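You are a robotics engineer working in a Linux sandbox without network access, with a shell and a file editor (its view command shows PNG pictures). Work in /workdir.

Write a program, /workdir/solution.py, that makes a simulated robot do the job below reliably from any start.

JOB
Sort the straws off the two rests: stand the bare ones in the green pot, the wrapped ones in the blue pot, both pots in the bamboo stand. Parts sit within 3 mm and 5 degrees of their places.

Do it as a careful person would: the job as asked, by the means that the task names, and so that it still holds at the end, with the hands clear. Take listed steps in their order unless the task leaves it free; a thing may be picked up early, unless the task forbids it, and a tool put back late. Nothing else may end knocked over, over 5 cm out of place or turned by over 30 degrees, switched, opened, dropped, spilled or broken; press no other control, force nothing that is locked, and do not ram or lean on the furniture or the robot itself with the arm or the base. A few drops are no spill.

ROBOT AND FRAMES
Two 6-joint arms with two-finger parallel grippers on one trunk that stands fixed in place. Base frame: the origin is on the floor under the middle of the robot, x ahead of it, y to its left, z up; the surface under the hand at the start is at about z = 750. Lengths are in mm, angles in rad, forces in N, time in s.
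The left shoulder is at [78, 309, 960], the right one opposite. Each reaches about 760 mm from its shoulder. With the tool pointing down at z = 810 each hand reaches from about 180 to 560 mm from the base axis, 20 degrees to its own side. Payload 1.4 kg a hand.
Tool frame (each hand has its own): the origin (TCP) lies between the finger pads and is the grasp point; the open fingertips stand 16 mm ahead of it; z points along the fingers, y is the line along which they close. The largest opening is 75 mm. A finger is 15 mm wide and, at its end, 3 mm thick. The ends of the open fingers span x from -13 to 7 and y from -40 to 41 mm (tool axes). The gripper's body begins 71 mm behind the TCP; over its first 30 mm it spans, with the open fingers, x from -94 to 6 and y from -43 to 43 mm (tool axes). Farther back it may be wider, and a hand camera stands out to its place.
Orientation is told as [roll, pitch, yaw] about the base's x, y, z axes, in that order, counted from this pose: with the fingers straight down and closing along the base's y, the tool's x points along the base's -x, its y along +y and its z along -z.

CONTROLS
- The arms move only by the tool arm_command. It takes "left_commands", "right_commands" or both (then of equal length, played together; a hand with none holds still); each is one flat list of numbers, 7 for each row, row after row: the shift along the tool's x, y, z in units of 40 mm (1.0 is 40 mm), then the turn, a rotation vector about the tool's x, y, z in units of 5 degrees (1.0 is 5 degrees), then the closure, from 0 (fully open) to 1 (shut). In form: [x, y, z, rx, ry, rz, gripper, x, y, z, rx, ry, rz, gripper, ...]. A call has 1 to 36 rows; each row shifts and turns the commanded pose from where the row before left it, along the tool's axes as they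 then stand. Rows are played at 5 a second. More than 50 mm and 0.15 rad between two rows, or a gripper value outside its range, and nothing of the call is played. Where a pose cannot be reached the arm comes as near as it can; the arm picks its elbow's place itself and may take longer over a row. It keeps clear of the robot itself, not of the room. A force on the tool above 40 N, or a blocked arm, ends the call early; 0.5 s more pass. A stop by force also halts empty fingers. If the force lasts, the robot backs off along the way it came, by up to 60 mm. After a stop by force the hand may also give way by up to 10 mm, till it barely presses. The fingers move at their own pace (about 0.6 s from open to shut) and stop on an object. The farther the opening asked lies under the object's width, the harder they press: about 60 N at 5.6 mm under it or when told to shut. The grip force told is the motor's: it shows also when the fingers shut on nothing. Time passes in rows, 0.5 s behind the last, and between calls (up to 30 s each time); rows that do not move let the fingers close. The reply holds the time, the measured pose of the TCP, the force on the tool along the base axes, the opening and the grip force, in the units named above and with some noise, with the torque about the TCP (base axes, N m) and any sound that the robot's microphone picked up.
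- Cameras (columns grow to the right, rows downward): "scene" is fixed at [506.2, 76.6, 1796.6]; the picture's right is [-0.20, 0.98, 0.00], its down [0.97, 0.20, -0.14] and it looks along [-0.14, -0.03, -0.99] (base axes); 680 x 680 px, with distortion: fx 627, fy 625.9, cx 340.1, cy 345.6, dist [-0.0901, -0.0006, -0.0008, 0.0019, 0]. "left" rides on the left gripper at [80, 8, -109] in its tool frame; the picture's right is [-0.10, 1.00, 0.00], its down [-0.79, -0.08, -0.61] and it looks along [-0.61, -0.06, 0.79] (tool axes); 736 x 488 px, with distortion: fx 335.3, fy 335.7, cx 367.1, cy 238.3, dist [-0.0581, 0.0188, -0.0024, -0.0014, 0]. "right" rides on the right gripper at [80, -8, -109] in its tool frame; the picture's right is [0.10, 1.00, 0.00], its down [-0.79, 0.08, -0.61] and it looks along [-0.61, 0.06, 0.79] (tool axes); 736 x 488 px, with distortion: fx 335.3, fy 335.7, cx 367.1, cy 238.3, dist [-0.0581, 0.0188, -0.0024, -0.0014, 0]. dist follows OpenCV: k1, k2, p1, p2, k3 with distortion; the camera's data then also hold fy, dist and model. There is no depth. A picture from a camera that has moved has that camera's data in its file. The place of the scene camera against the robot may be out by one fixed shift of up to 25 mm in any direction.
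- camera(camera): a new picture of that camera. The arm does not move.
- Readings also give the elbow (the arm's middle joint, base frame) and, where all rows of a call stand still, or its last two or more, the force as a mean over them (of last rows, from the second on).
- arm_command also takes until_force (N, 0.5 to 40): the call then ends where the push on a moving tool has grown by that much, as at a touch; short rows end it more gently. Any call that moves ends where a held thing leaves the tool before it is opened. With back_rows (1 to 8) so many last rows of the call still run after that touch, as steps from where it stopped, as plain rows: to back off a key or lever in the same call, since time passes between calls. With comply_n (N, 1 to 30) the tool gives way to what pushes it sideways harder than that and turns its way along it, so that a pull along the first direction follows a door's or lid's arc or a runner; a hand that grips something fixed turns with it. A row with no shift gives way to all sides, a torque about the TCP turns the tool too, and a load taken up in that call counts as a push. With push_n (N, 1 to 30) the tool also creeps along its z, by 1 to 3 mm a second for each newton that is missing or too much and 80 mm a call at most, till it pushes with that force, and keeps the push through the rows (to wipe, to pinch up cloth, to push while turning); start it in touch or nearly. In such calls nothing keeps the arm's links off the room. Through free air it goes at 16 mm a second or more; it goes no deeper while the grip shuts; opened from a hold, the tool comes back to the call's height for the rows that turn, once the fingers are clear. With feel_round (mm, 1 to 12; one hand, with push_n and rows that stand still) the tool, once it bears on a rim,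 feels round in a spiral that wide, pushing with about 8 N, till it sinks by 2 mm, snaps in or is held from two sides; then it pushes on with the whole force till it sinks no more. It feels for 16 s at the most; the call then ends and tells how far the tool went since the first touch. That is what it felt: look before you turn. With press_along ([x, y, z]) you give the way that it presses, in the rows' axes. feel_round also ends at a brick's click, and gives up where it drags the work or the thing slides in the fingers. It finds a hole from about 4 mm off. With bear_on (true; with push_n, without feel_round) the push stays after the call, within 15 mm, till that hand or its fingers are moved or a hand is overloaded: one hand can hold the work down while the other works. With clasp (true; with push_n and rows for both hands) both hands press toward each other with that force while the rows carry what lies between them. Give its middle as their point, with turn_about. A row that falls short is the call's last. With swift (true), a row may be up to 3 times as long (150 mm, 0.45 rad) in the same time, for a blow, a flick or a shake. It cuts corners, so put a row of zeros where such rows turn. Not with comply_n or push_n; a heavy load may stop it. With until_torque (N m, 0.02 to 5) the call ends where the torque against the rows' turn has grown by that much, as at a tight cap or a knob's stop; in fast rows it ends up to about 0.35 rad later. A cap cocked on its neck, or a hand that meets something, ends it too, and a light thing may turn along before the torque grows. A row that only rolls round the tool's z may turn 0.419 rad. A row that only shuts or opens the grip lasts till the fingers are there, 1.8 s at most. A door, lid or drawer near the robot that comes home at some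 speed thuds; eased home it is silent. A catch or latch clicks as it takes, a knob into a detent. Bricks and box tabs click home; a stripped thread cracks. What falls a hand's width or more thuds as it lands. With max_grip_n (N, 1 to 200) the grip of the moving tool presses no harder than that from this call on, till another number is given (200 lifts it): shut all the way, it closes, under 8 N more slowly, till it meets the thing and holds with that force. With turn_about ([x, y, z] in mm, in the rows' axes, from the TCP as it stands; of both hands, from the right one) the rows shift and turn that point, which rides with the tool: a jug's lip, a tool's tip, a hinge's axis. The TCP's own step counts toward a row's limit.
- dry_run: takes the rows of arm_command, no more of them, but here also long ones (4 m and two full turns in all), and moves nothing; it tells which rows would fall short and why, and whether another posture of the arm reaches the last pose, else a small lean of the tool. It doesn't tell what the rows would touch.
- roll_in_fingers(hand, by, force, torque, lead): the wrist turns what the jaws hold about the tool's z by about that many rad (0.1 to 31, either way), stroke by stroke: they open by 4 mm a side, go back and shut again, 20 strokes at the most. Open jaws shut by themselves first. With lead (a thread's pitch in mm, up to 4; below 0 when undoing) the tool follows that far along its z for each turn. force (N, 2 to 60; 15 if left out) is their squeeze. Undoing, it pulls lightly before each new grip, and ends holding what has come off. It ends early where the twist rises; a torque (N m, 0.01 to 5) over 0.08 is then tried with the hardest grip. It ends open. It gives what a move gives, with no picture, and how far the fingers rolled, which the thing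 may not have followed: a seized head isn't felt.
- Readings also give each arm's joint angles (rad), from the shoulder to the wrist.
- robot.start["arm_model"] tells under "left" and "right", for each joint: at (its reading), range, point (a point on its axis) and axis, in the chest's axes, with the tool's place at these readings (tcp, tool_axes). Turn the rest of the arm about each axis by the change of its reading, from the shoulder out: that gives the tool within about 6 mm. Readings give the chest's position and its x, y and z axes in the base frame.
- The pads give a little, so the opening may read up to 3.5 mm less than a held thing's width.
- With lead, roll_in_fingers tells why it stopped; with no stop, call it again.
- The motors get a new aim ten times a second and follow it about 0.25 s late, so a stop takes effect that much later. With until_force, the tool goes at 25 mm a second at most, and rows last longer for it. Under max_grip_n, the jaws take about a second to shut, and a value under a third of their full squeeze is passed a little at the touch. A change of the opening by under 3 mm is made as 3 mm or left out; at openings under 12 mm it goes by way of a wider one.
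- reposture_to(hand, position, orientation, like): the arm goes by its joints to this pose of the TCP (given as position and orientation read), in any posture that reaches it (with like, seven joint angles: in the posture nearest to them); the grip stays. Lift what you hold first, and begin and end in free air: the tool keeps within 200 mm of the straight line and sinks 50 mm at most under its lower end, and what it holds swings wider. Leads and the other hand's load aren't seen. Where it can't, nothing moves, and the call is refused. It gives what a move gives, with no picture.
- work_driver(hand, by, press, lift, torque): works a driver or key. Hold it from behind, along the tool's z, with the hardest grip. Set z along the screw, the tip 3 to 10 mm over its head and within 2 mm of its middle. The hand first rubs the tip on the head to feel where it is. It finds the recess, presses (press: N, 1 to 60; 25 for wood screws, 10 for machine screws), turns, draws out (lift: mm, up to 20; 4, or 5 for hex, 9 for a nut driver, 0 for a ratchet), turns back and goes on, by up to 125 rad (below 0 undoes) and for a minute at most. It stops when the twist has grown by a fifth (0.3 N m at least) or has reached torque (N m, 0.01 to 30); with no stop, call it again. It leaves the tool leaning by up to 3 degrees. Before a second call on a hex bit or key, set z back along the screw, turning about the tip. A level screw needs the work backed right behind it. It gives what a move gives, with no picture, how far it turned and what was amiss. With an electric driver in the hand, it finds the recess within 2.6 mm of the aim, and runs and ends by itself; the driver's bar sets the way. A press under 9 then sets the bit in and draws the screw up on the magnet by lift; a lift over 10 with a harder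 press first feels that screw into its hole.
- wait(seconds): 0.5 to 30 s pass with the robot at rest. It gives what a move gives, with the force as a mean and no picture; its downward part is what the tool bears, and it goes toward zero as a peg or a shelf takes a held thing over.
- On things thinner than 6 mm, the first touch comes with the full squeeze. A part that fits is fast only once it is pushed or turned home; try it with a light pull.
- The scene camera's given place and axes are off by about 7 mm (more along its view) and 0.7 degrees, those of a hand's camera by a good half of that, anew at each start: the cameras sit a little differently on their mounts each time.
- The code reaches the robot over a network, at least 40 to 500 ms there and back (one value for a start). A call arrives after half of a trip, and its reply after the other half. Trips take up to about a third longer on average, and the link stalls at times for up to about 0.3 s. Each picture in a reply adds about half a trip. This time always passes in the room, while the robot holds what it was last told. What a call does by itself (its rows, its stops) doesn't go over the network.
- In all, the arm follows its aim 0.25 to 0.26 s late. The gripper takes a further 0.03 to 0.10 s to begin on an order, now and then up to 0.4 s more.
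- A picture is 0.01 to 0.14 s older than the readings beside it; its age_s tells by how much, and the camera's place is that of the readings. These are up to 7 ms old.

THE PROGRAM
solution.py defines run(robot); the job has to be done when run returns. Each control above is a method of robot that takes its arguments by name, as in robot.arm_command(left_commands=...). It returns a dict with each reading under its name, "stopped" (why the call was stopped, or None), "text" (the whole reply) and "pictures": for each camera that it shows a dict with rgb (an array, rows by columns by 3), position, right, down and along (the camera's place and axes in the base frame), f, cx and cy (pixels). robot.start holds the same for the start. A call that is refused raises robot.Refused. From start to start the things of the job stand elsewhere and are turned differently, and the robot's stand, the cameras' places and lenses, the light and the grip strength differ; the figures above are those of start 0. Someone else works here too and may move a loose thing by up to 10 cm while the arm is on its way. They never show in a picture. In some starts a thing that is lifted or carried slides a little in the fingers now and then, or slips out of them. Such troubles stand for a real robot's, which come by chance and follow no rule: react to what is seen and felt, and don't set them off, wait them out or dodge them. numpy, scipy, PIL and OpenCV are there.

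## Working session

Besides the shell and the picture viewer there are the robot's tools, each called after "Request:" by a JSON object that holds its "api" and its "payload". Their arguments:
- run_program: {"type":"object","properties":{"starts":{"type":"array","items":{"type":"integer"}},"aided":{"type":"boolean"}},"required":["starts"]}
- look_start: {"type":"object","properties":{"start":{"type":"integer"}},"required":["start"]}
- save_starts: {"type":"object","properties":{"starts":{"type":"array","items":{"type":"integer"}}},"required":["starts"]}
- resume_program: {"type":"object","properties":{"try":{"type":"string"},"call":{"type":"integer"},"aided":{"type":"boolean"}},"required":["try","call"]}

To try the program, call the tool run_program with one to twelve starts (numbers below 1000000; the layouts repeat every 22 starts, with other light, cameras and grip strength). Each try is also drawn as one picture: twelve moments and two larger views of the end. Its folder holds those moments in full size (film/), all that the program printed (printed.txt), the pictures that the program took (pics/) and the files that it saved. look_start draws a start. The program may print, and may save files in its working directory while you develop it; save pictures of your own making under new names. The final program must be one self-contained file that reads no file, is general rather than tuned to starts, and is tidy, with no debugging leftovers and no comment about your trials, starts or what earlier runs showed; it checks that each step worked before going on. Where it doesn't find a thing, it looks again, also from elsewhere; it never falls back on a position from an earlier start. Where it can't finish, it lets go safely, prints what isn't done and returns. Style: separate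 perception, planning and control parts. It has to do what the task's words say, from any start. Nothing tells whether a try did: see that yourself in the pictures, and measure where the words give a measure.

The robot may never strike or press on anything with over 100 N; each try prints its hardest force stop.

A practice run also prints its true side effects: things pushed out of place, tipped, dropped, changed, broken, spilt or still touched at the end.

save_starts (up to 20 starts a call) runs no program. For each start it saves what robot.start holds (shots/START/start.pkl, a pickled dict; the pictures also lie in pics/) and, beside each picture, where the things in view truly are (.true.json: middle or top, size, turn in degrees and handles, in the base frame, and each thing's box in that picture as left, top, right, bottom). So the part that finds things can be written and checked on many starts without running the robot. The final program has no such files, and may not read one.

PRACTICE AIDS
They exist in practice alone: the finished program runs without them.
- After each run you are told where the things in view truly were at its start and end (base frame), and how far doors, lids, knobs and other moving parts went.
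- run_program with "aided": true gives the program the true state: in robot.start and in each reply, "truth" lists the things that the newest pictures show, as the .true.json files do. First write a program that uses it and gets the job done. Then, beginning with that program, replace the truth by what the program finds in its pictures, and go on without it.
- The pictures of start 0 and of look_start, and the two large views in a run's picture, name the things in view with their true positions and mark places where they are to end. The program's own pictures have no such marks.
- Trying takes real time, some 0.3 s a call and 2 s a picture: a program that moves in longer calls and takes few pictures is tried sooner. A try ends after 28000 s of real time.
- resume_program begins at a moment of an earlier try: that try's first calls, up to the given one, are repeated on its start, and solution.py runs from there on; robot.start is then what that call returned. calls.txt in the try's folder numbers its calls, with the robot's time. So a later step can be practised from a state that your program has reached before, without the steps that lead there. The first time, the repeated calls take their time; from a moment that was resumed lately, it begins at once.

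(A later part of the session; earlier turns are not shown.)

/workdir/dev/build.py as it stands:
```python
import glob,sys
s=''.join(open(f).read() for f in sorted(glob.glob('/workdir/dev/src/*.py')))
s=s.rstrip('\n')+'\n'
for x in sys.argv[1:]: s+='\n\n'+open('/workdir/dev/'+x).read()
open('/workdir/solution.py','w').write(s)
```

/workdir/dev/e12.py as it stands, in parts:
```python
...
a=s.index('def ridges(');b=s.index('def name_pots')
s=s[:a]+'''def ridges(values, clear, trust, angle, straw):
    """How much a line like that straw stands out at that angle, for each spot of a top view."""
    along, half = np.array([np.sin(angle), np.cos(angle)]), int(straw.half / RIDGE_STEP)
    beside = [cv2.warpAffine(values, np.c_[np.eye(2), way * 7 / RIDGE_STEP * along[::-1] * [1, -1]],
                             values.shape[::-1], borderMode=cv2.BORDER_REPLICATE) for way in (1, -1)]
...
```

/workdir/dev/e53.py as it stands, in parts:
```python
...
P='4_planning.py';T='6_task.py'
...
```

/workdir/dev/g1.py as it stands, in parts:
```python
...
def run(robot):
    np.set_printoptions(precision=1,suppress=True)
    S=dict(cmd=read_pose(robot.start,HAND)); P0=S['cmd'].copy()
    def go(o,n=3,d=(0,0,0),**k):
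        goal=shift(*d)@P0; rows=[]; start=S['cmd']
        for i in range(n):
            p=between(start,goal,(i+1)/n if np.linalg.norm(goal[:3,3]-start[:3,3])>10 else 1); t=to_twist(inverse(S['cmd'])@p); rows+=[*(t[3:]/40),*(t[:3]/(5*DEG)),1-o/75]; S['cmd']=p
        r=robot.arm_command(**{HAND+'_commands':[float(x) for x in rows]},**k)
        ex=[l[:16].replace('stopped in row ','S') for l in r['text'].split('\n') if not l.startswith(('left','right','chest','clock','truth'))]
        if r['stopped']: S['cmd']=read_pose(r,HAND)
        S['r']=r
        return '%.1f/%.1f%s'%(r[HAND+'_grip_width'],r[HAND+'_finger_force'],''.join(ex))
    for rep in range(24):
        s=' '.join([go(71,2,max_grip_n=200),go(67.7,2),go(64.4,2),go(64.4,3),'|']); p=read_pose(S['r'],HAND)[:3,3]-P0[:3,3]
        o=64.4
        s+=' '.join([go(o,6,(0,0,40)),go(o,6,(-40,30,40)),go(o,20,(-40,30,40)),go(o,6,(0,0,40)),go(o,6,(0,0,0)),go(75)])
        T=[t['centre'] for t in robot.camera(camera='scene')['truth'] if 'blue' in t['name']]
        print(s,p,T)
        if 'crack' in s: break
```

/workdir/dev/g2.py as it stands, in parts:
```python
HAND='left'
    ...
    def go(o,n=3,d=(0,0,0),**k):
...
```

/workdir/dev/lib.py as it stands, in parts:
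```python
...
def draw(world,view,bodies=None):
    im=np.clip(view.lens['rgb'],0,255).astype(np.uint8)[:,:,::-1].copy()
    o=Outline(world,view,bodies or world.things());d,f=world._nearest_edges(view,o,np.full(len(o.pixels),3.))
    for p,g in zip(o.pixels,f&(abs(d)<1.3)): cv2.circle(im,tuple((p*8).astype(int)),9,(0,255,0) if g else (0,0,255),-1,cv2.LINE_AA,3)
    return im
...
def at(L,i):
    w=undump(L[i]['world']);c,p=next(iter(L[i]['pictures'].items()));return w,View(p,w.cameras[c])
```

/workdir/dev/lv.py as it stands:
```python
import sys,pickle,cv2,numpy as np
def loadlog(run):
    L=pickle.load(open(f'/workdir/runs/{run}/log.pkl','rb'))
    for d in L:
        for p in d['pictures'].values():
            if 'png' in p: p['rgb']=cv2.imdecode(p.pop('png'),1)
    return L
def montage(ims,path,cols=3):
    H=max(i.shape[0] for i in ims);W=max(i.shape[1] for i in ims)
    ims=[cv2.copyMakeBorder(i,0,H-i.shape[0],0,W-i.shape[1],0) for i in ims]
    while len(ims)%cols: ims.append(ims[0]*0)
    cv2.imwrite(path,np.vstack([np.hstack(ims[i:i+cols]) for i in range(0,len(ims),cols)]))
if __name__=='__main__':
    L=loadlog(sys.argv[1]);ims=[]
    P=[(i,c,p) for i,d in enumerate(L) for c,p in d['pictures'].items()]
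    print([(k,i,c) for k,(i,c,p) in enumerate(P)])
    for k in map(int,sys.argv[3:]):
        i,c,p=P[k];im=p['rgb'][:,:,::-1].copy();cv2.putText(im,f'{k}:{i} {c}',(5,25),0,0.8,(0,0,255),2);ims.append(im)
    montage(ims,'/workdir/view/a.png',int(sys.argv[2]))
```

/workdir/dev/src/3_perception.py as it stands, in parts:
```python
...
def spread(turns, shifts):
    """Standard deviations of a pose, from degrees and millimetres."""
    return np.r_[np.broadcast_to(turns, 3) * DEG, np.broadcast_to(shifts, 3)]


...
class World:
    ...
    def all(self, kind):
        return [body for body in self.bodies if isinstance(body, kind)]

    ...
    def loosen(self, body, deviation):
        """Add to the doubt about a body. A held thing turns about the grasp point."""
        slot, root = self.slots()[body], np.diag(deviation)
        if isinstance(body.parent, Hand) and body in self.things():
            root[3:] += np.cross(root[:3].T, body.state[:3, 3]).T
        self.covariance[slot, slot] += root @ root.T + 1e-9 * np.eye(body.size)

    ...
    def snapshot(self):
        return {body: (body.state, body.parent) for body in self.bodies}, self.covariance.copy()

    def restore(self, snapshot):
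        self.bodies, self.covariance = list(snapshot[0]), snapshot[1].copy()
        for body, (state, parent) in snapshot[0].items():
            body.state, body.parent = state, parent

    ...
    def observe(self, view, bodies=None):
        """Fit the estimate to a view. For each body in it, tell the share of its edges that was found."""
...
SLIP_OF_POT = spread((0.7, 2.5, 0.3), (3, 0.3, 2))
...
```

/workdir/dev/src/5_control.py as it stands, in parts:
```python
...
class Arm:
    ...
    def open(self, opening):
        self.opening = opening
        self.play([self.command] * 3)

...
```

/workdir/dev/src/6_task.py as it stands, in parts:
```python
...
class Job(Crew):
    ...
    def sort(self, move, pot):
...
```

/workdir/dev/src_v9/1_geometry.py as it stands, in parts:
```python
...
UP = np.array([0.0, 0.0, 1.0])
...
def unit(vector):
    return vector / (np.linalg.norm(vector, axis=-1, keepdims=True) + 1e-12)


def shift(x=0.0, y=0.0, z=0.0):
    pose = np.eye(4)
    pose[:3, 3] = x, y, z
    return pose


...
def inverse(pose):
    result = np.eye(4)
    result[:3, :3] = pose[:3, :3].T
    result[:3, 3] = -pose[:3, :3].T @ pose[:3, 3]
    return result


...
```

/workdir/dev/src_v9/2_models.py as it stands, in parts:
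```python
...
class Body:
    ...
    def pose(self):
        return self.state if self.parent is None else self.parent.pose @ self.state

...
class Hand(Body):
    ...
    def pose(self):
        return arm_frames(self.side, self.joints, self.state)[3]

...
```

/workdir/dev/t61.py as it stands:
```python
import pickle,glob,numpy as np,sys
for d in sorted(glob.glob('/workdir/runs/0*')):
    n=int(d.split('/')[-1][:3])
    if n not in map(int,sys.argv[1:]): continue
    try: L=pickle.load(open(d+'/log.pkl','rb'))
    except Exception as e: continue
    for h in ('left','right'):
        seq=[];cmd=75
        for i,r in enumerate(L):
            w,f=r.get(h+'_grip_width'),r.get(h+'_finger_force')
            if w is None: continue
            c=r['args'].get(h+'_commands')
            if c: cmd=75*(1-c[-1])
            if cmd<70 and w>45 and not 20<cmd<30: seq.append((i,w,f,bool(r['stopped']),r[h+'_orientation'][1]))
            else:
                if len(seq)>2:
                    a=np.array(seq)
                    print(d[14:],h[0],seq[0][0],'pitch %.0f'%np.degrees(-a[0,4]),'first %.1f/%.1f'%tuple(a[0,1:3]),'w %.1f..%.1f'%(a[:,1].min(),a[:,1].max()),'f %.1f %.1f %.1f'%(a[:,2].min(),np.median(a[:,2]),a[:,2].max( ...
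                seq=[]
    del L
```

View /workdir/view/a.png

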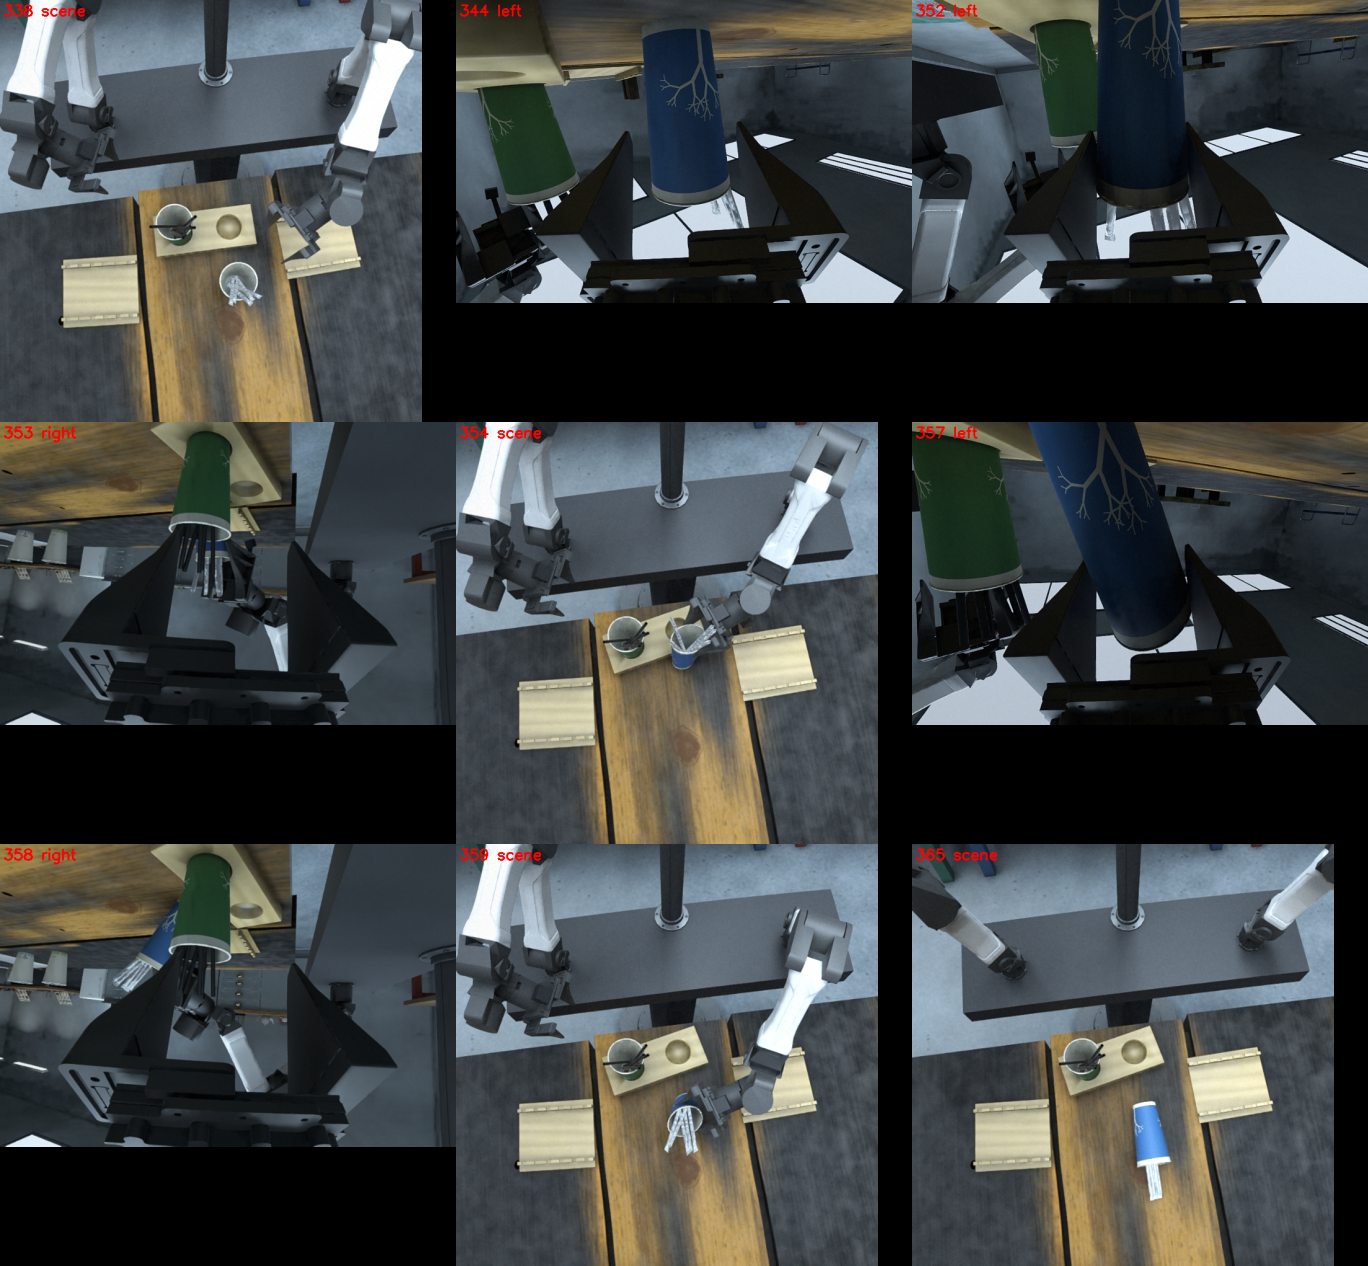

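```bash
cd /workdir/dev; cat lib.py | head -60; grep -n "def fit_held" -A32 src/3_perception.py; grep -n "^SLIP\|^IN_FING\|^NUDGE\|^SET_DOWN" src/*.py; grep -n "def pinched" -A8 src/*.py; grep -A3 squeeze ../runs/058_start4023/dev.txt
```

```text
import sys,glob,pickle,json,time
sys.path.insert(0,'/workdir/dev')
for f in sorted(glob.glob('/workdir/dev/src/*.py')): exec(compile(open(f).read(),f,'exec'))
np.set_printoptions(precision=2,suppress=True,linewidth=170)
from lv import montage,loadlog
def load(s): return pickle.load(open(f'/workdir/shots/{s}/start.pkl','rb'))
from trk import truth
def draw(world,view,bodies=None):
    im=np.clip(view.lens['rgb'],0,255).astype(np.uint8)[:,:,::-1].copy()
    o=Outline(world,view,bodies or world.things());d,f=world._nearest_edges(view,o,np.full(len(o.pixels),3.))
    for p,g in zip(o.pixels,f&(abs(d)<1.3)): cv2.circle(im,tuple((p*8).astype(int)),9,(0,255,0) if g else (0,0,255),-1,cv2.LINE_AA,3)
    return im
STANDS={0:(445,20),4:(395,-80),5:(495,-30),6:(495,-130),9:(445,-30),10:(495,-80),11:(495,-30),13:(495,-30),16:(445,20),17:(445,-130),21:(445,-30)}
RESTS={7:[(412,225,-90)],10:[(562,-325,-95)],11:[(565,-270,-95)],12:[(410,190,-90)],18:[(490,190,-90)],19:[(385,180,-90)],20:[(480,150,-90)]}
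def trueworld(s):
    d=load(s);w=World(d);tr=truth(s%22)
    for h in w.hands.values(): h.joints=solve_joints(h.side,tool_pose([200,h.side*540,1000],h.side*60*DEG,10*DEG),NO_ERROR)
    if 'stand' not in tr: tr['stand']=('stand',np.r_[STANDS[s%22],-np.pi/2],None)
    for x,y,a in RESTS.get(s%22,[]): tr['restL' if y>0 else 'restR']=('rest',np.array([x,y,a*DEG]),None)
    for k,(kind,p,ex) in tr.items():
        T=shift(p[0],p[1],TABLE)@turn('z',p[2])
        b=w.add({'stand':Stand,'rest':Rest}.get(kind,Pot)(k,T),ON_TABLE)
        if kind=='rest':
            for u,c in zip(Rest.NOTCHES,'bwbbwb' if k=='restL' else 'wbwbbw'): w.add(Straw(c=='w',shift(u,0,Rest.STRAW_HEIGHT)@turn('x',np.pi/2),b),ON_TABLE)
        if kind in('green','blue'): b.colour=GREEN if kind=='green' else BLUE
    return w
def undump(d):
    w=World.__new__(World);w.covariance=d['cov'].copy();w.random=np.random.default_rng(0);w.bodies=[]
    for k,v in d['bodies']:
        b=Straw(v['wrapped'],None) if k=='Straw' else globals()[k].__new__(globals()[k]);vars(b).update(v);w.bodies.append(b)
    for b in w.bodies:
        if isinstance(b.parent,int): b.parent=w.bodies[b.parent]
        if isinstance(b,Pot): b.straws=[Straw(x,None) for x in b.straws]
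    w.hands={b.name:b for b in w.bodies if isinstance(b,Hand)}
    w.cameras={b.name.split()[0]:b for b in w.bodies if type(b) is Body}
    return w
def at(L,i):
    w=undump(L[i]['world']);c,p=next(iter(L[i]['pictures'].items()));return w,View(p,w.cameras[c])
476:def fit_held(world, own, other, thing, slip):
477-    """Fit a held thing to the views of its own and the other hand. Tell the shares found.
478-
479-    It is sought as it was, then as if it had slid a little, then swung ever farther about the grasp.
480-    """
481-    before, axis, best = world.snapshot(), thing.axis, (-np.inf, None, None)
482-    wide = 1.5 * slip + spread(0.7, 1.5)
483-    trials = [(0, slip / 4, (own, other)), (0, slip, (own, other)), (0, slip, (other, own)), (0, wide, (own, other))]
484-    for swing, doubt, views in trials + [(swing, wide, (other, own)) for swing in (2, -2, 4, -4, -6)]:
485-        world.restore(before)
486-        thing.state = turn("y", swing * slip[1]) @ thing.state
487-        world.loosen(thing, doubt)
488-        shares = {view: world.observe(view) for view in views}
489-        turned = np.arccos(min(thing.axis @ axis, 1))
490-        score = (shares[own].get(thing, FOUND) + 2 * shares[other].get(thing, FOUND)) / 3 - 0.5 * turned
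491-        if score > best[0] + 0.08:
492-            best = score, {**shares[own], **shares[other]}, world.snapshot()
493-        if best[0] > (0.85 if doubt is not wide else WELL_FOUND):
494-            break
495-    world.restore(best[2])
496-    return best[1]
497-
498-
499-def came_along(world, view, pot, held):
500-    """Whether a hand's view shows a pot that it has let go still between its fingers, rather than in its place."""
501-    hand, before = view.camera.parent, world.snapshot()
502-    standing = world.probe(view, [pot]).get(pot, 0)
503-    world.put(pot, hand.pose @ held, IN_FINGERS + SLIP_OF_POT, hand)
504-    hanging = world.observe(view, [pot]).get(pot, 0)
505-    world.restore(before)
506-    return hanging > max(standing, WELL_FOUND)
507-
508-
src/3_perception.py:304:SET_DOWN = spread((1.5, 1.5, 0), 2)
src/3_perception.py:307:IN_FINGERS = spread((0.5, 1.5, 0.5), (1.5, 0.4, 1.5))
src/3_perception.py:308:SLIP_OF_STRAW = spread((0, 6, 0), (0, 0, 1))
src/3_perception.py:309:SLIP_OF_POT = spread((0.7, 2.5, 0.3), (3, 0.3, 2))
src/3_perception.py:310:NUDGE_OF_POT = spread(0, (1, 1, 0))
src/3_perception.py:311:NUDGE_OF_REST = spread((0, 0, 0.15), (0.4, 0.4, 0))
src/3_perception.py:602:def pinched(held):
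src/3_perception.py-603-    """The pose in the tool that a straw or a pot takes when the fingers close on it."""
src/3_perception.py-604-    axis = unit(held[:3, 2] * [1, 0, 1])
src/3_perception.py-605-    return from_axes([np.cross([0, 1, 0], axis), [0, 1, 0], axis], held[:3, 3] * [1, 0, 1])
src/3_perception.py-606-
src/3_perception.py-607-
src/3_perception.py-608-def enters(straw, pot):
src/3_perception.py-609-    """Whether the straw's lower end is inside the pot."""
src/3_perception.py-610-    foot = min(apply(inverse(pot.pose), straw.ends()), key=lambda end: end[2])
  squeeze 307 65.3/2.7 65.3/1.9 65.0
  312 left stand=0.99 *green_pot=0.87 
  318 left stand=0.99 *green_pot=0.89 
  322 left stand=0.99 *green_pot=0.91 
--
  squeeze 350 65.6/1.9 65.6/2.4 65.0
  355 right stand=1.00 *blue_pot=0.80 
  359 right stand=0.98 *blue_pot=0.80 
  363 right stand=0.98 *blue_pot=0.77 
```

```bash
cd /workdir/dev; cat > t64.py <<'EOF'
from lib import *
L=loadlog('058_start4016')
ims=[]
for i in (310,352):
    w,v=at(L,i);pot=[p for p in w.all(Pot) if isinstance(p.parent,Hand)][0]
    ims.append(draw(w,v,[pot]))
    print(i,pot.place)
    if i==352:
        s0=w.snapshot();P=pot.pose.copy();res=[]
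        for dz in range(0,-46,-5):
          for dx in (-8,0,8):
            w.restore(s0);pot.state=inverse(pot.parent.pose)@shift(*(dz*UP+dx*unit(pot.parent.axis*[1,1,0])))@P
            w.loosen(pot,SLIP_OF_POT+spread(2,2))
            sh=w.observe(v,[pot]).get(pot,0);res.append((sh,dz,dx,pot.place-P[:3,3],pot.axis,w.snapshot()))
        res.sort(key=lambda r:-r[0])
        for r in res[:6]: print(*r[:5])
        w.restore(res[0][5]);ims.append(draw(w,v,[pot]))
montage(ims,'/workdir/view/a.png',2)
EOF
python t64.py
```

```text
310 [ 354.35 -140.33  797.33]
352 [363.31 -14.42 797.91]
0.9666666666666667 -20 8 [ 14.98 -15.18 -22.43] [-0.12  0.05  0.99]
0.9666666666666667 -25 8 [ 14.9  -14.83 -22.61] [-0.12  0.04  0.99]
0.9666666666666667 -30 8 [ 14.73 -14.32 -22.78] [-0.12  0.04  0.99]
0.9666666666666667 -35 8 [ 14.6  -13.82 -22.97] [-0.12  0.04  0.99]
0.9666666666666667 -40 -8 [ 11.63  -3.51 -26.27] [-0.11  0.03  0.99]
0.9666666666666667 -40 8 [ 14.43 -13.25 -23.17] [-0.12  0.04  0.99]
```

View /workdir/view/a.png

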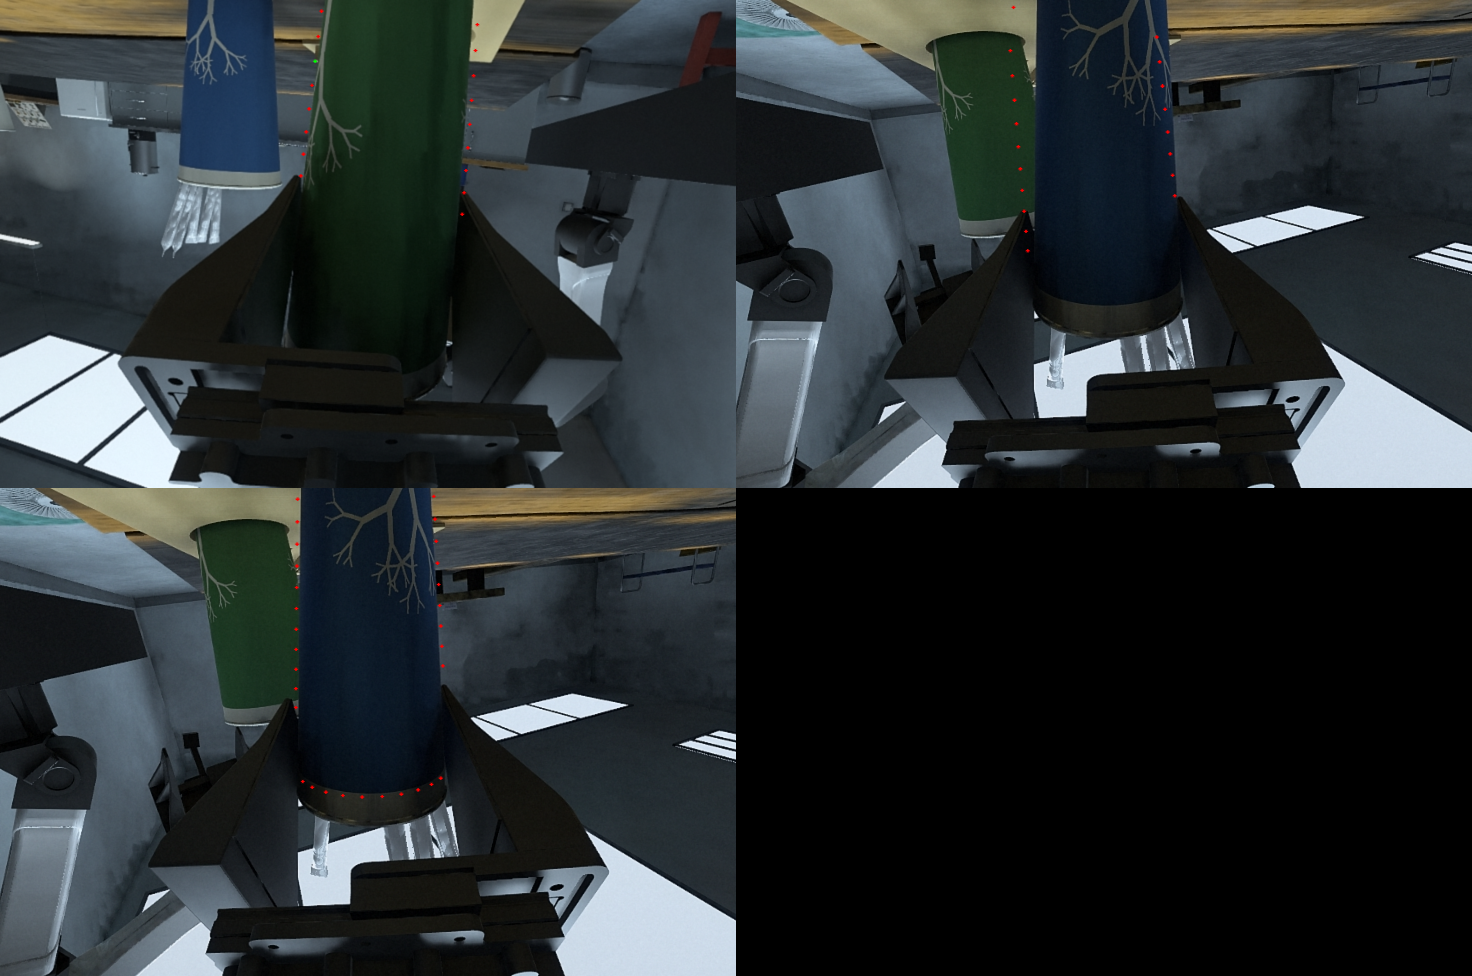

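```bash
cd /workdir/dev; python t61.py 58 | cut -c10-; grep -h "lean" ../runs/058_start4016/dev.txt | sed 's/.*lean //' | tr '\n' ' '; echo; grep -v probe ../runs/058_start4022/dev.txt | grep -B9 -A22 TROUBLE | cut -c1-130
```

```text
4016 l 348 pitch 70 first 63.0/4.1 w 62.4..64.5 f 4.1 5.0 9.8 stops [348]
4016 r 305 pitch 64 first 65.1/3.0 w 65.1..65.1 f 2.2 2.8 3.1 stops [305]
4016 r 446 pitch 70 first 63.6/4.5 w 63.6..63.6 f 4.4 4.8 5.3 stops [446]
4017 l 398 pitch 67 first 65.1/2.2 w 65.1..65.3 f 2.0 2.2 2.7 stops [398]
4017 r 43 pitch 67 first 65.5/2.7 w 65.5..65.5 f 2.2 2.7 3.4 stops []
4017 r 359 pitch 67 first 65.5/2.9 w 65.5..65.5 f 2.4 2.9 3.2 stops []
4018 l 349 pitch 67 first 63.6/2.3 w 63.6..63.6 f 2.3 3.3 3.8 stops [349]
4018 r 303 pitch 72 first 63.9/3.3 w 63.9..63.9 f 2.9 3.2 3.7 stops [303]
4019 l 346 pitch 70 first 65.6/2.4 w 65.6..65.6 f 2.2 2.5 2.9 stops []
4019 r 300 pitch 68 first 65.6/2.5 w 65.6..65.6 f 2.2 2.6 3.1 stops []
4020 l 779 pitch 67 first 65.0/0.1 w 65.0..65.0 f 0.0 0.0 0.1 stops []
4020 l 813 pitch 67 first 65.0/0.2 w 65.0..65.0 f 0.1 0.1 0.2 stops []
4020 l 847 pitch 67 first 65.0/0.1 w 65.0..65.0 f 0.0 0.1 0.1 stops []
4020 r 701 pitch 68 first 65.2/2.6 w 65.0..65.2 f 1.6 2.5 3.2 stops [701]
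4021 l 406 pitch 68 first 65.5/2.9 w 65.5..65.5 f 2.3 2.5 2.9 stops []
4021 r 371 pitch 67 first 65.3/3.0 w 65.3..65.3 f 2.0 2.3 3.0 stops []
4022 l 472 pitch 69 first 65.4/2.4 w 65.1..65.4 f 1.9 2.6 3.4 stops []
4022 r 45 pitch 66 first 65.4/2.4 w 65.4..65.4 f 2.1 2.4 2.9 stops []
4022 r 84 pitch 67 first 65.4/2.2 w 65.4..65.4 f 1.9 2.4 2.7 stops []
4022 r 399 pitch 69 first 65.1/2.8 w 65.1..65.1 f 2.2 2.8 2.9 stops [399, 401, 402, 403]
4022 r 423 pitch 68 first 65.4/2.7 w 65.4..65.4 f 1.8 2.6 2.8 stops []
4023 l 349 pitch 69 first 65.6/1.9 w 65.6..65.6 f 1.9 2.5 3.0 stops []
4023 r 306 pitch 70 first 65.3/2.7 w 65.3..65.3 f 1.8 2.1 2.7 stops []
4024 l 367 pitch 66 first 65.3/1.9 w 65.3..65.3 f 1.9 2.2 2.6 stops []
4024 r 45 pitch 65 first 65.6/3.2 w 65.6..65.6 f 2.1 2.6 3.2 stops []
4024 r 324 pitch 65 first 65.3/3.2 w 65.3..65.6 f 2.3 2.9 3.3 stops []
4025 l 355 pitch 67 first 65.4/2.2 w 65.4..65.4 f 1.8 2.2 2.9 stops []
4025 r 309 pitch 70 first 65.4/2.9 w 65.4..65.5 f 2.0 2.7 3.0 stops []
4032 l 471 pitch 66 first 65.5/2.5 w 65.5..65.5 f 2.1 2.5 3.0 stops []
4032 r 46 pitch 65 first 65.3/2.1 w 65.3..65.3 f 1.7 2.2 2.6 stops []
4032 r 77 pitch 71 first 65.3/2.4 w 65.3..65.3 f 1.4 2.2 2.5 stops []
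4032 r 424 pitch 68 first 65.1/1.9 w 65.1..65.1 f 1.3 2.0 2.4 stops [424]
4036 l 47 pitch 62 first 65.4/1.9 w 65.4..65.4 f 1.9 2.2 2.5 stops []
4036 l 484 pitch 65 first 65.4/2.8 w 65.4..65.4 f 1.7 2.2 2.8 stops []
4036 r 439 pitch 61 first 65.4/2.4 w 65.4..65.4 f 2.1 2.5 3.0 stops []
0.1   0.2   1.0   1.3   -0.1   0.1   0.9   0.9   10.4   10.0   9.9   9.9   11.1   11.0   10.1   10.2   9.4   9.7   9.8   10.0   0.8   0.1   0.1   0.1   
  cand True 0.0 [ 892. -582.]
  cand False 0.8 [ 474. -472.]
  stock 0 {False: 0, True: 0}
POT 381 green pot right [ 440.8 -145.   758. ]
  388 right green_pot=0.96 
  390 right green_pot=1.00 
  392 right green_pot=0.98 
  squeeze 400 65.1/2.8S 65.1/2.2 65.0
   # 401 stopped in row 4 (right hand): the held thing left the tool; the commanded pose is now the measured one ['stopped in row 
TROUBLE 401 the right arm stopped: stopped in row 4 (right hand): the held thing left the tool; the commanded pose is now the meas
   # 402 stopped in row 6 (right hand): the held thing left the tool; the commanded pose is now the measured one ['stopped in row 
TROUBLE 402 the right arm stopped: stopped in row 6 (right hand): the held thing left the tool; the commanded pose is now the meas
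RECOVER 402
   # 403 stopped in row 4 (right hand): the held thing left the tool; the commanded pose is now the measured one ['stopped in row 
TROUBLE 403 the right arm stopped: stopped in row 4 (right hand): the held thing left the tool; the commanded pose is now the meas
STOCK 405
  cand True 0.0 [ 830. -516.]
  cand False 0.4 [574. 368.]
  stock 0 {False: 0, True: 0}
POT 408 green pot right [ 440.8 -145.   758. ]
  415 right green_pot=1.00 
  417 right green_pot=0.97 
  419 right green_pot=0.98 
  squeeze 424 65.4/2.7 65.4/2.6 65.0
  429 left stand=0.99 *green_pot=0.81 
  433 left stand=0.99 *green_pot=0.85 
  438 left stand=0.99 *green_pot=0.85 
  443 left stand=0.99 *green_pot=0.77 
  446 right green_pot=1.00 
  447 left green_pot=0.90 
  placed [ 0.1 -1.2  0.1]
POT 448 blue pot left [440.4 -20.3 758. ]
  461 left blue_pot=1.00 
  463 left blue_pot=0.97 
  465 left blue_pot=0.94 
  squeeze 473 65.4/2.4 65.4/2.9 65.0
  478 right stand=1.00 *blue_pot=0.79 
```

```bash
cd /workdir/dev; grep -v probe ../runs/058_start4020/dev.txt | cut -c1-130 | head -90
```

```text
  found stand [420.2   9.7 750. ]
  found rest [ 439.5 -231.9  750. ]
  found rest [460.7 256.1 750. ]
  found pot [588.6 -45.9 750. ]
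  found pot [566.5  64.7 750. ]
SORT 35 left bare straw drop 38  t=22
  40 left stand=0.24 rest=0.84 blue_pot=0.13 wrapped_straw=0.39 bare_straw=1.00 
  shut 46 6.5 9.1
  50 right *bare_straw=1.00 green_pot=0.99 wrapped_straw=0.03 bare_straw=0.00 wrapped_straw=0.00 lean 8.3  
  53 right *bare_straw=1.00 green_pot=0.99 wrapped_straw=0.03 bare_straw=0.00 wrapped_straw=0.00 lean 8.2  
  58 right *bare_straw=0.83 green_pot=0.35 wrapped_straw=0.03 bare_straw=0.00 wrapped_straw=0.00 lean 8.5  
TROUBLE 59 the green pot is not where it was
RECOVER 60
STOCK 60
  found green pot [609.1 -16.3 750. ]
  cand True 0.2 [458. 208.]
  cand False 5.6 [478. 180.]
  stray 71 bare straw [473.7 159.7 778.1] False 
  cand False 1.5 [496.  58.]
  stock 13 {False: 0, True: 0}
  75 right *bare_straw=1.00 green_pot=0.99 wrapped_straw=0.00 lean 6.6  
  81 right *bare_straw=0.82 green_pot=0.97 wrapped_straw=0.00 lean 6.8  
SORT 83 left bare straw drop 38  t=48
  87 left stand=0.40 rest=0.82 blue_pot=0.11 bare_straw=0.26 bare_straw=0.00 
  shut 92 4.1 0.0
TROUBLE 92 the grasp of a bare straw failed
RECOVER 92
STOCK 94
  cand True 4.0 [742.  36.]
  stray 104 wrapped straw [743.3  29.9 753.9] True 
  cand True 0.1 [556.  84.]
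  cand False 4.6 [450. 180.]
  stray 109 bare straw [449.9 161.  778. ] False 
  cand False 0.8 [520. 164.]
  stock 13 {False: 0, True: 0}
SORT 109 left bare straw drop 38  t=62
  114 left stand=0.41 rest=0.79 blue_pot=0.06 bare_straw=0.26 bare_straw=0.00 
  shut 119 6.1 0.0
TROUBLE 120 the grasp of a bare straw failed
RECOVER 120
STOCK 122
  cand True 0.1 [574.  94.]
  cand False 6.7 [486. 178.]
  stray 133 bare straw [474.8 160.7 777.3] False 
  cand False 1.3 [542. 160.]
  stock 13 {False: 0, True: 0}
SORT 133 left bare straw drop 44  t=76
  138 left stand=0.39 rest=0.94 blue_pot=0.12 wrapped_straw=0.33 green_pot=0.29 bare_straw=0.50 bare_straw=0.00 
  shut 147 7.2 5.2
  151 right *bare_straw=0.39 green_pot=0.99 wrapped_straw=0.00 wrapped_straw=0.00 lean 10.4  
  156 right *bare_straw=0.64 green_pot=0.12 wrapped_straw=0.06 wrapped_straw=0.00 lean 17.9  
TROUBLE 157 the green pot is not where it was
RECOVER 158
STOCK 158
  found green pot [592.7   2.9 750. ]
  cand True 0.9 [430. 370.]
  cand False 6.6 [444. 180.]
  stray 172 bare straw [443.6 162.8 778.4] False 
  cand False 1.5 [474. 364.]
  stock 14 {False: 0, True: 2}
  176 right *bare_straw=0.38 green_pot=0.99 bare_straw=0.00 wrapped_straw=0.00 bare_straw=0.18 lean 17.9  
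  181 right *bare_straw=0.42 green_pot=0.64 bare_straw=0.00 wrapped_straw=0.00 bare_straw=0.23 lean 17.9  
SORT 183 left bare straw drop 38  t=119
  186 left stand=0.17 rest=1.00 blue_pot=0.03 bare_straw=0.00 wrapped_straw=0.20 bare_straw=0.03 bare_straw=0.96 
  shut 191 6.7 9.2
  195 right *bare_straw=1.00 green_pot=0.95 bare_straw=0.00 wrapped_straw=0.00 lean 6.4  
  201 right *bare_straw=1.00 green_pot=0.71 bare_straw=0.00 wrapped_straw=0.00 lean 6.9  
SORT 203 left bare straw drop 38  t=126
  211 left rest=0.86 blue_pot=0.14 bare_straw=0.00 green_pot=0.13 bare_straw=0.00 bare_straw=1.00 
TROUBLE 212 the blue pot is not where it was
RECOVER 212
STOCK 212
  found blue pot [582.7  93.2 750. ]
  cand True 1.6 [458. 334.]
  cand False 6.1 [452. 180.]
  stray 226 bare straw [451.8 162.6 778.4] False 
  cand False 1.1 [394. 344.]
  stock 12 {False: 0, True: 2}
SORT 226 left bare straw drop 38  t=140
  231 left rest=1.00 bare_straw=0.00 green_pot=0.06 bare_straw=0.00 blue_pot=0.09 bare_straw=1.00 
  shut 236 6.7 8.4
  242 right *bare_straw=1.00 bare_straw=0.00 green_pot=0.92 wrapped_straw=0.00 lean 7.2  
  248 right *bare_straw=1.00 bare_straw=0.00 green_pot=0.73 wrapped_straw=0.00 lean 7.7  
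SORT 250 left bare straw drop 38  t=150
  258 left rest=1.00 bare_straw=0.00 green_pot=0.12 bare_straw=0.00 blue_pot=0.12 
TROUBLE 259 the bare straw is not where it was
RECOVER 259
STOCK 259
  found blue pot [580.5  98.  750. ]
  cand True 0.3 [524. 288.]
```

```bash
cd /workdir/dev; python - <<'EOF'
s=open('g1.py').read()
i=s.index("    for rep in range(24):")
s=s[:i]+'''    def pot(): return np.array([t['centre'] for t in robot.camera(camera='scene')['truth'] if 'blue' in t['name']][0])
    T0=T=pot();back=-unit(P0[:3,2]*[1,1,0])
    for rep in range(30):
        o=65;d=(T-T0)*[1,1,0];u=d+[0,0,45]
        go(75,3,d)
        s=' '.join([go(o,4,d,max_grip_n=200),go(o,4,d)]);z0=S['r'][HAND+'_position'][2]
        s+=' | '+' '.join([go(o,8,u),go(o,8,u)]);slide=pot()[2]-T0[2]-(S['r'][HAND+'_position'][2]-z0)
        go(o,8,d-[0,0,slide]);go(75,3,d-[0,0,slide]);T=pot()
        print(s,'slide %.0f'%slide,(T-T0).round())
        if 'crack' in s or abs(T[2]-T0[2])>10: break
'''
open('g2.py','w').write(s)
EOF
python build.py g2.py
```

```text
(no output)
```

Request:
{"api": "resume_program", "payload": {"try": "058_start4016", "call": 347, "aided": true}}

```text
start 4016: the program ran to its end; ended at 1049 s after 271 calls; force stops 0; side effects: none; picture: runs/059_start4016/film.png
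truly, at the start (base frame, mm): green paper pot middle [587.0, -139.0, 824.0], turned 94.0 degrees; bare straw middle [411.0, 187.0, 771.0], turned -88.0 degrees; bare straw middle [402.0, 280.0, 771.0], turned -88.0 degrees; bare straw middle [457.0, -310.0, 771.0], turned -93.0 degrees; bare straw middle [451.0, -403.0, 771.0], turned -93.0 degrees; bare straw middle [402.0, 125.0, 771.0], turned -88.0 degrees; bare straw middle [465.0, -342.0, 771.0], turned -93.0 degrees; bare straw middle [396.0, 217.0, 771.0], turned -88.0 degrees; blue paper pot middle [491.0, -22.0, 824.0], turned -98.0 degrees; sleeved straw middle [408.0, 249.0, 772.0], turned -88.0 degrees; sleeved straw middle [465.0, -435.0, 772.0], turned -93.0 degrees; sleeved straw middle [404.0, 156.0, 772.0], turned -88.0 degrees; sleeved straw middle [473.0, -280.0, 772.0], turned -93.0 degrees; sleeved straw middle [463.0, -373.0, 772.0], turned -93.0 degrees; bamboo stand middle [345.0, -80.0, 765.0], turned -90.0 degrees; straw rest middle [404.0, 202.0, 761.0], turned -88.0 degrees
truly, at the end (base frame, mm): green paper pot middle [345.0, -144.0, 832.0], turned 138.0 degrees; bare straw middle [362.0, -145.0, 857.0], turned -43.0 degrees; bare straw middle [370.0, -147.0, 861.0], turned -53.0 degrees; bare straw middle [344.0, -122.0, 859.0], turned -32.0 degrees; bare straw middle [356.0, -135.0, 859.0], turned -24.0 degrees; bare straw middle [342.0, -164.0, 857.0], turned -48.0 degrees; bare straw middle [351.0, -130.0, 856.0], turned -23.0 degrees; bare straw middle [359.0, -126.0, 859.0], turned -72.0 degrees; blue paper pot middle [442.0, -36.0, 824.0], turned -102.0 degrees; sleeved straw middle [445.0, -59.0, 860.0], turned -95.0 degrees; sleeved straw middle [458.0, -44.0, 857.0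], turned -116.0 degrees; sleeved straw middle [452.0, -56.0, 860.0], turned 135.0 degrees; sleeved straw middle [461.0, -56.0, 863.0], turned -55.0 degrees; sleeved straw middle [438.0, -10.0, 863.0], turned -5.0 degrees; bamboo stand middle [345.0, -80.0, 765.0], turned -90.0 degrees; straw rest middle [404.0, 202.0, 761.0], turned -88.0 degrees
63.0/4.0S2 62.4/4.9 | 64.5/3.7 64.5/3.4 slide -0 [ 0. -1.  0.]
63.3/4.0S1 61.5/34.5 | 65.1/2.8 65.1/2.2 slide -0 [-3. -2.  0.]
63.0/3.1S2 63.6/17.7 | 65.1/1.7 65.1/2.3 slide -2 [-5. -4.  0.]
63.3/2.7S3 63.3/3.1 | 63.3/2.4 63.3/3.0 slide -1 [-7. -5.  0.]
65.4/1.3S2 65.1/2.3 | 65.1/1.1 65.1/2.0 slide -0 [-10.  -4.   0.]
62.7/4.1S3 60.6/30.1 | 65.4/2.0 65.4/2.0 slide -1 [-13.  -5.   0.]
66.3/2.2S3 65.1/2.0 | 65.1/2.0 65.1/2.1 slide 0 [-14.  -5.   0.]
62.7/4.0S2 65.1/2.5 | 65.1/2.2 65.1/1.4 slide -0 [-16.  -6.   0.]
63.3/2.8S2 65.1/1.4 | 65.1/1.6 65.1/1.7 slide -0 [-18.  -7.   0.]
65.1/1.8S3 58.8/19.4 | 65.4/1.3 65.4/1.9 slide 0 [-18.  -8.   0.]
62.4/3.8S2 65.1/1.8 | 65.1/2.1 65.1/2.2 slide -1 [-19.  -9.   0.]
65.4/0.5S3 65.1/2.2 | 65.1/1.6 65.1/1.6 slide -0 [-21.  -9.   0.]
64.8/0.0S3 65.1/1.8 | 65.1/2.0 65.1/2.2 slide -1 [-23.  -9.   0.]
65.1/1.9S2 63.3/6.8 | 65.1/2.5 65.1/1.9 slide 0 [-24.  -9.   0.]
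62.4/3.2S2 65.1/1.9 | 65.1/1.9 65.1/2.2 slide -1 [-26. -10.   0.]
63.3/3.1S2 63.9/2.2 | 63.9/2.3 63.9/2.1 slide -0 [-29. -10.   0.]
62.4/3.0S2 64.8/10.6 | 65.4/2.1 65.4/1.5 slide -2 [-29. -10.   0.]
65.7/1.3S3 65.1/2.3 | 65.1/2.4 65.1/2.2 slide -1 [-31.  -9.   0.]
64.5/0.0S3 64.8/2.3 | 64.8/2.7 64.8/1.7 slide -1 [-33.  -9.   0.]
62.7/3.2S2 64.5/0.0 | 64.8/2.2 64.8/1.7 slide -1 [-35.  -9.   0.]
65.1/0.4S2 65.4/1.9 | 65.4/1.6 65.4/1.4 slide -0 [-37.  -9.   0.]
63.0/2.8S1 64.5/2.4 | 64.5/2.1 64.5/1.9 slide 0 [-39. -11.   0.]
63.3/2.7S1 63.3/2.6 | 63.3/3.3 63.3/2.4 slide -0 [-41. -11.   0.]
63.6/2.6S3 63.3/2.2 | 63.3/2.3 63.3/1.9 slide -0 [-43. -13.   0.]
62.4/3.5S2 65.1/2.3 | 65.1/1.7 65.1/1.9 slide -0 [-44. -12.   0.]
63.9/1.6S2 63.9/2.4 | 63.9/2.2 63.9/2.0 slide 0 [-45. -12.   0.]
65.1/1.6S4 65.1/1.4 | 65.1/1.8 65.1/1.7 slide 1 [-46. -11.   0.]
64.2/1.8S2 64.2/1.6 | 64.2/1.7 64.2/1.9 slide 0 [-48. -13.   0.]
63.0/2.8S2 64.5/1.5 | 64.5/1.7 64.5/2.5 slide 0 [-50. -13.   0.]
63.0/2.6S2 65.4/2.4 | 65.4/1.7 65.1/2.0 slide -1 [-50. -14.   0.]
```

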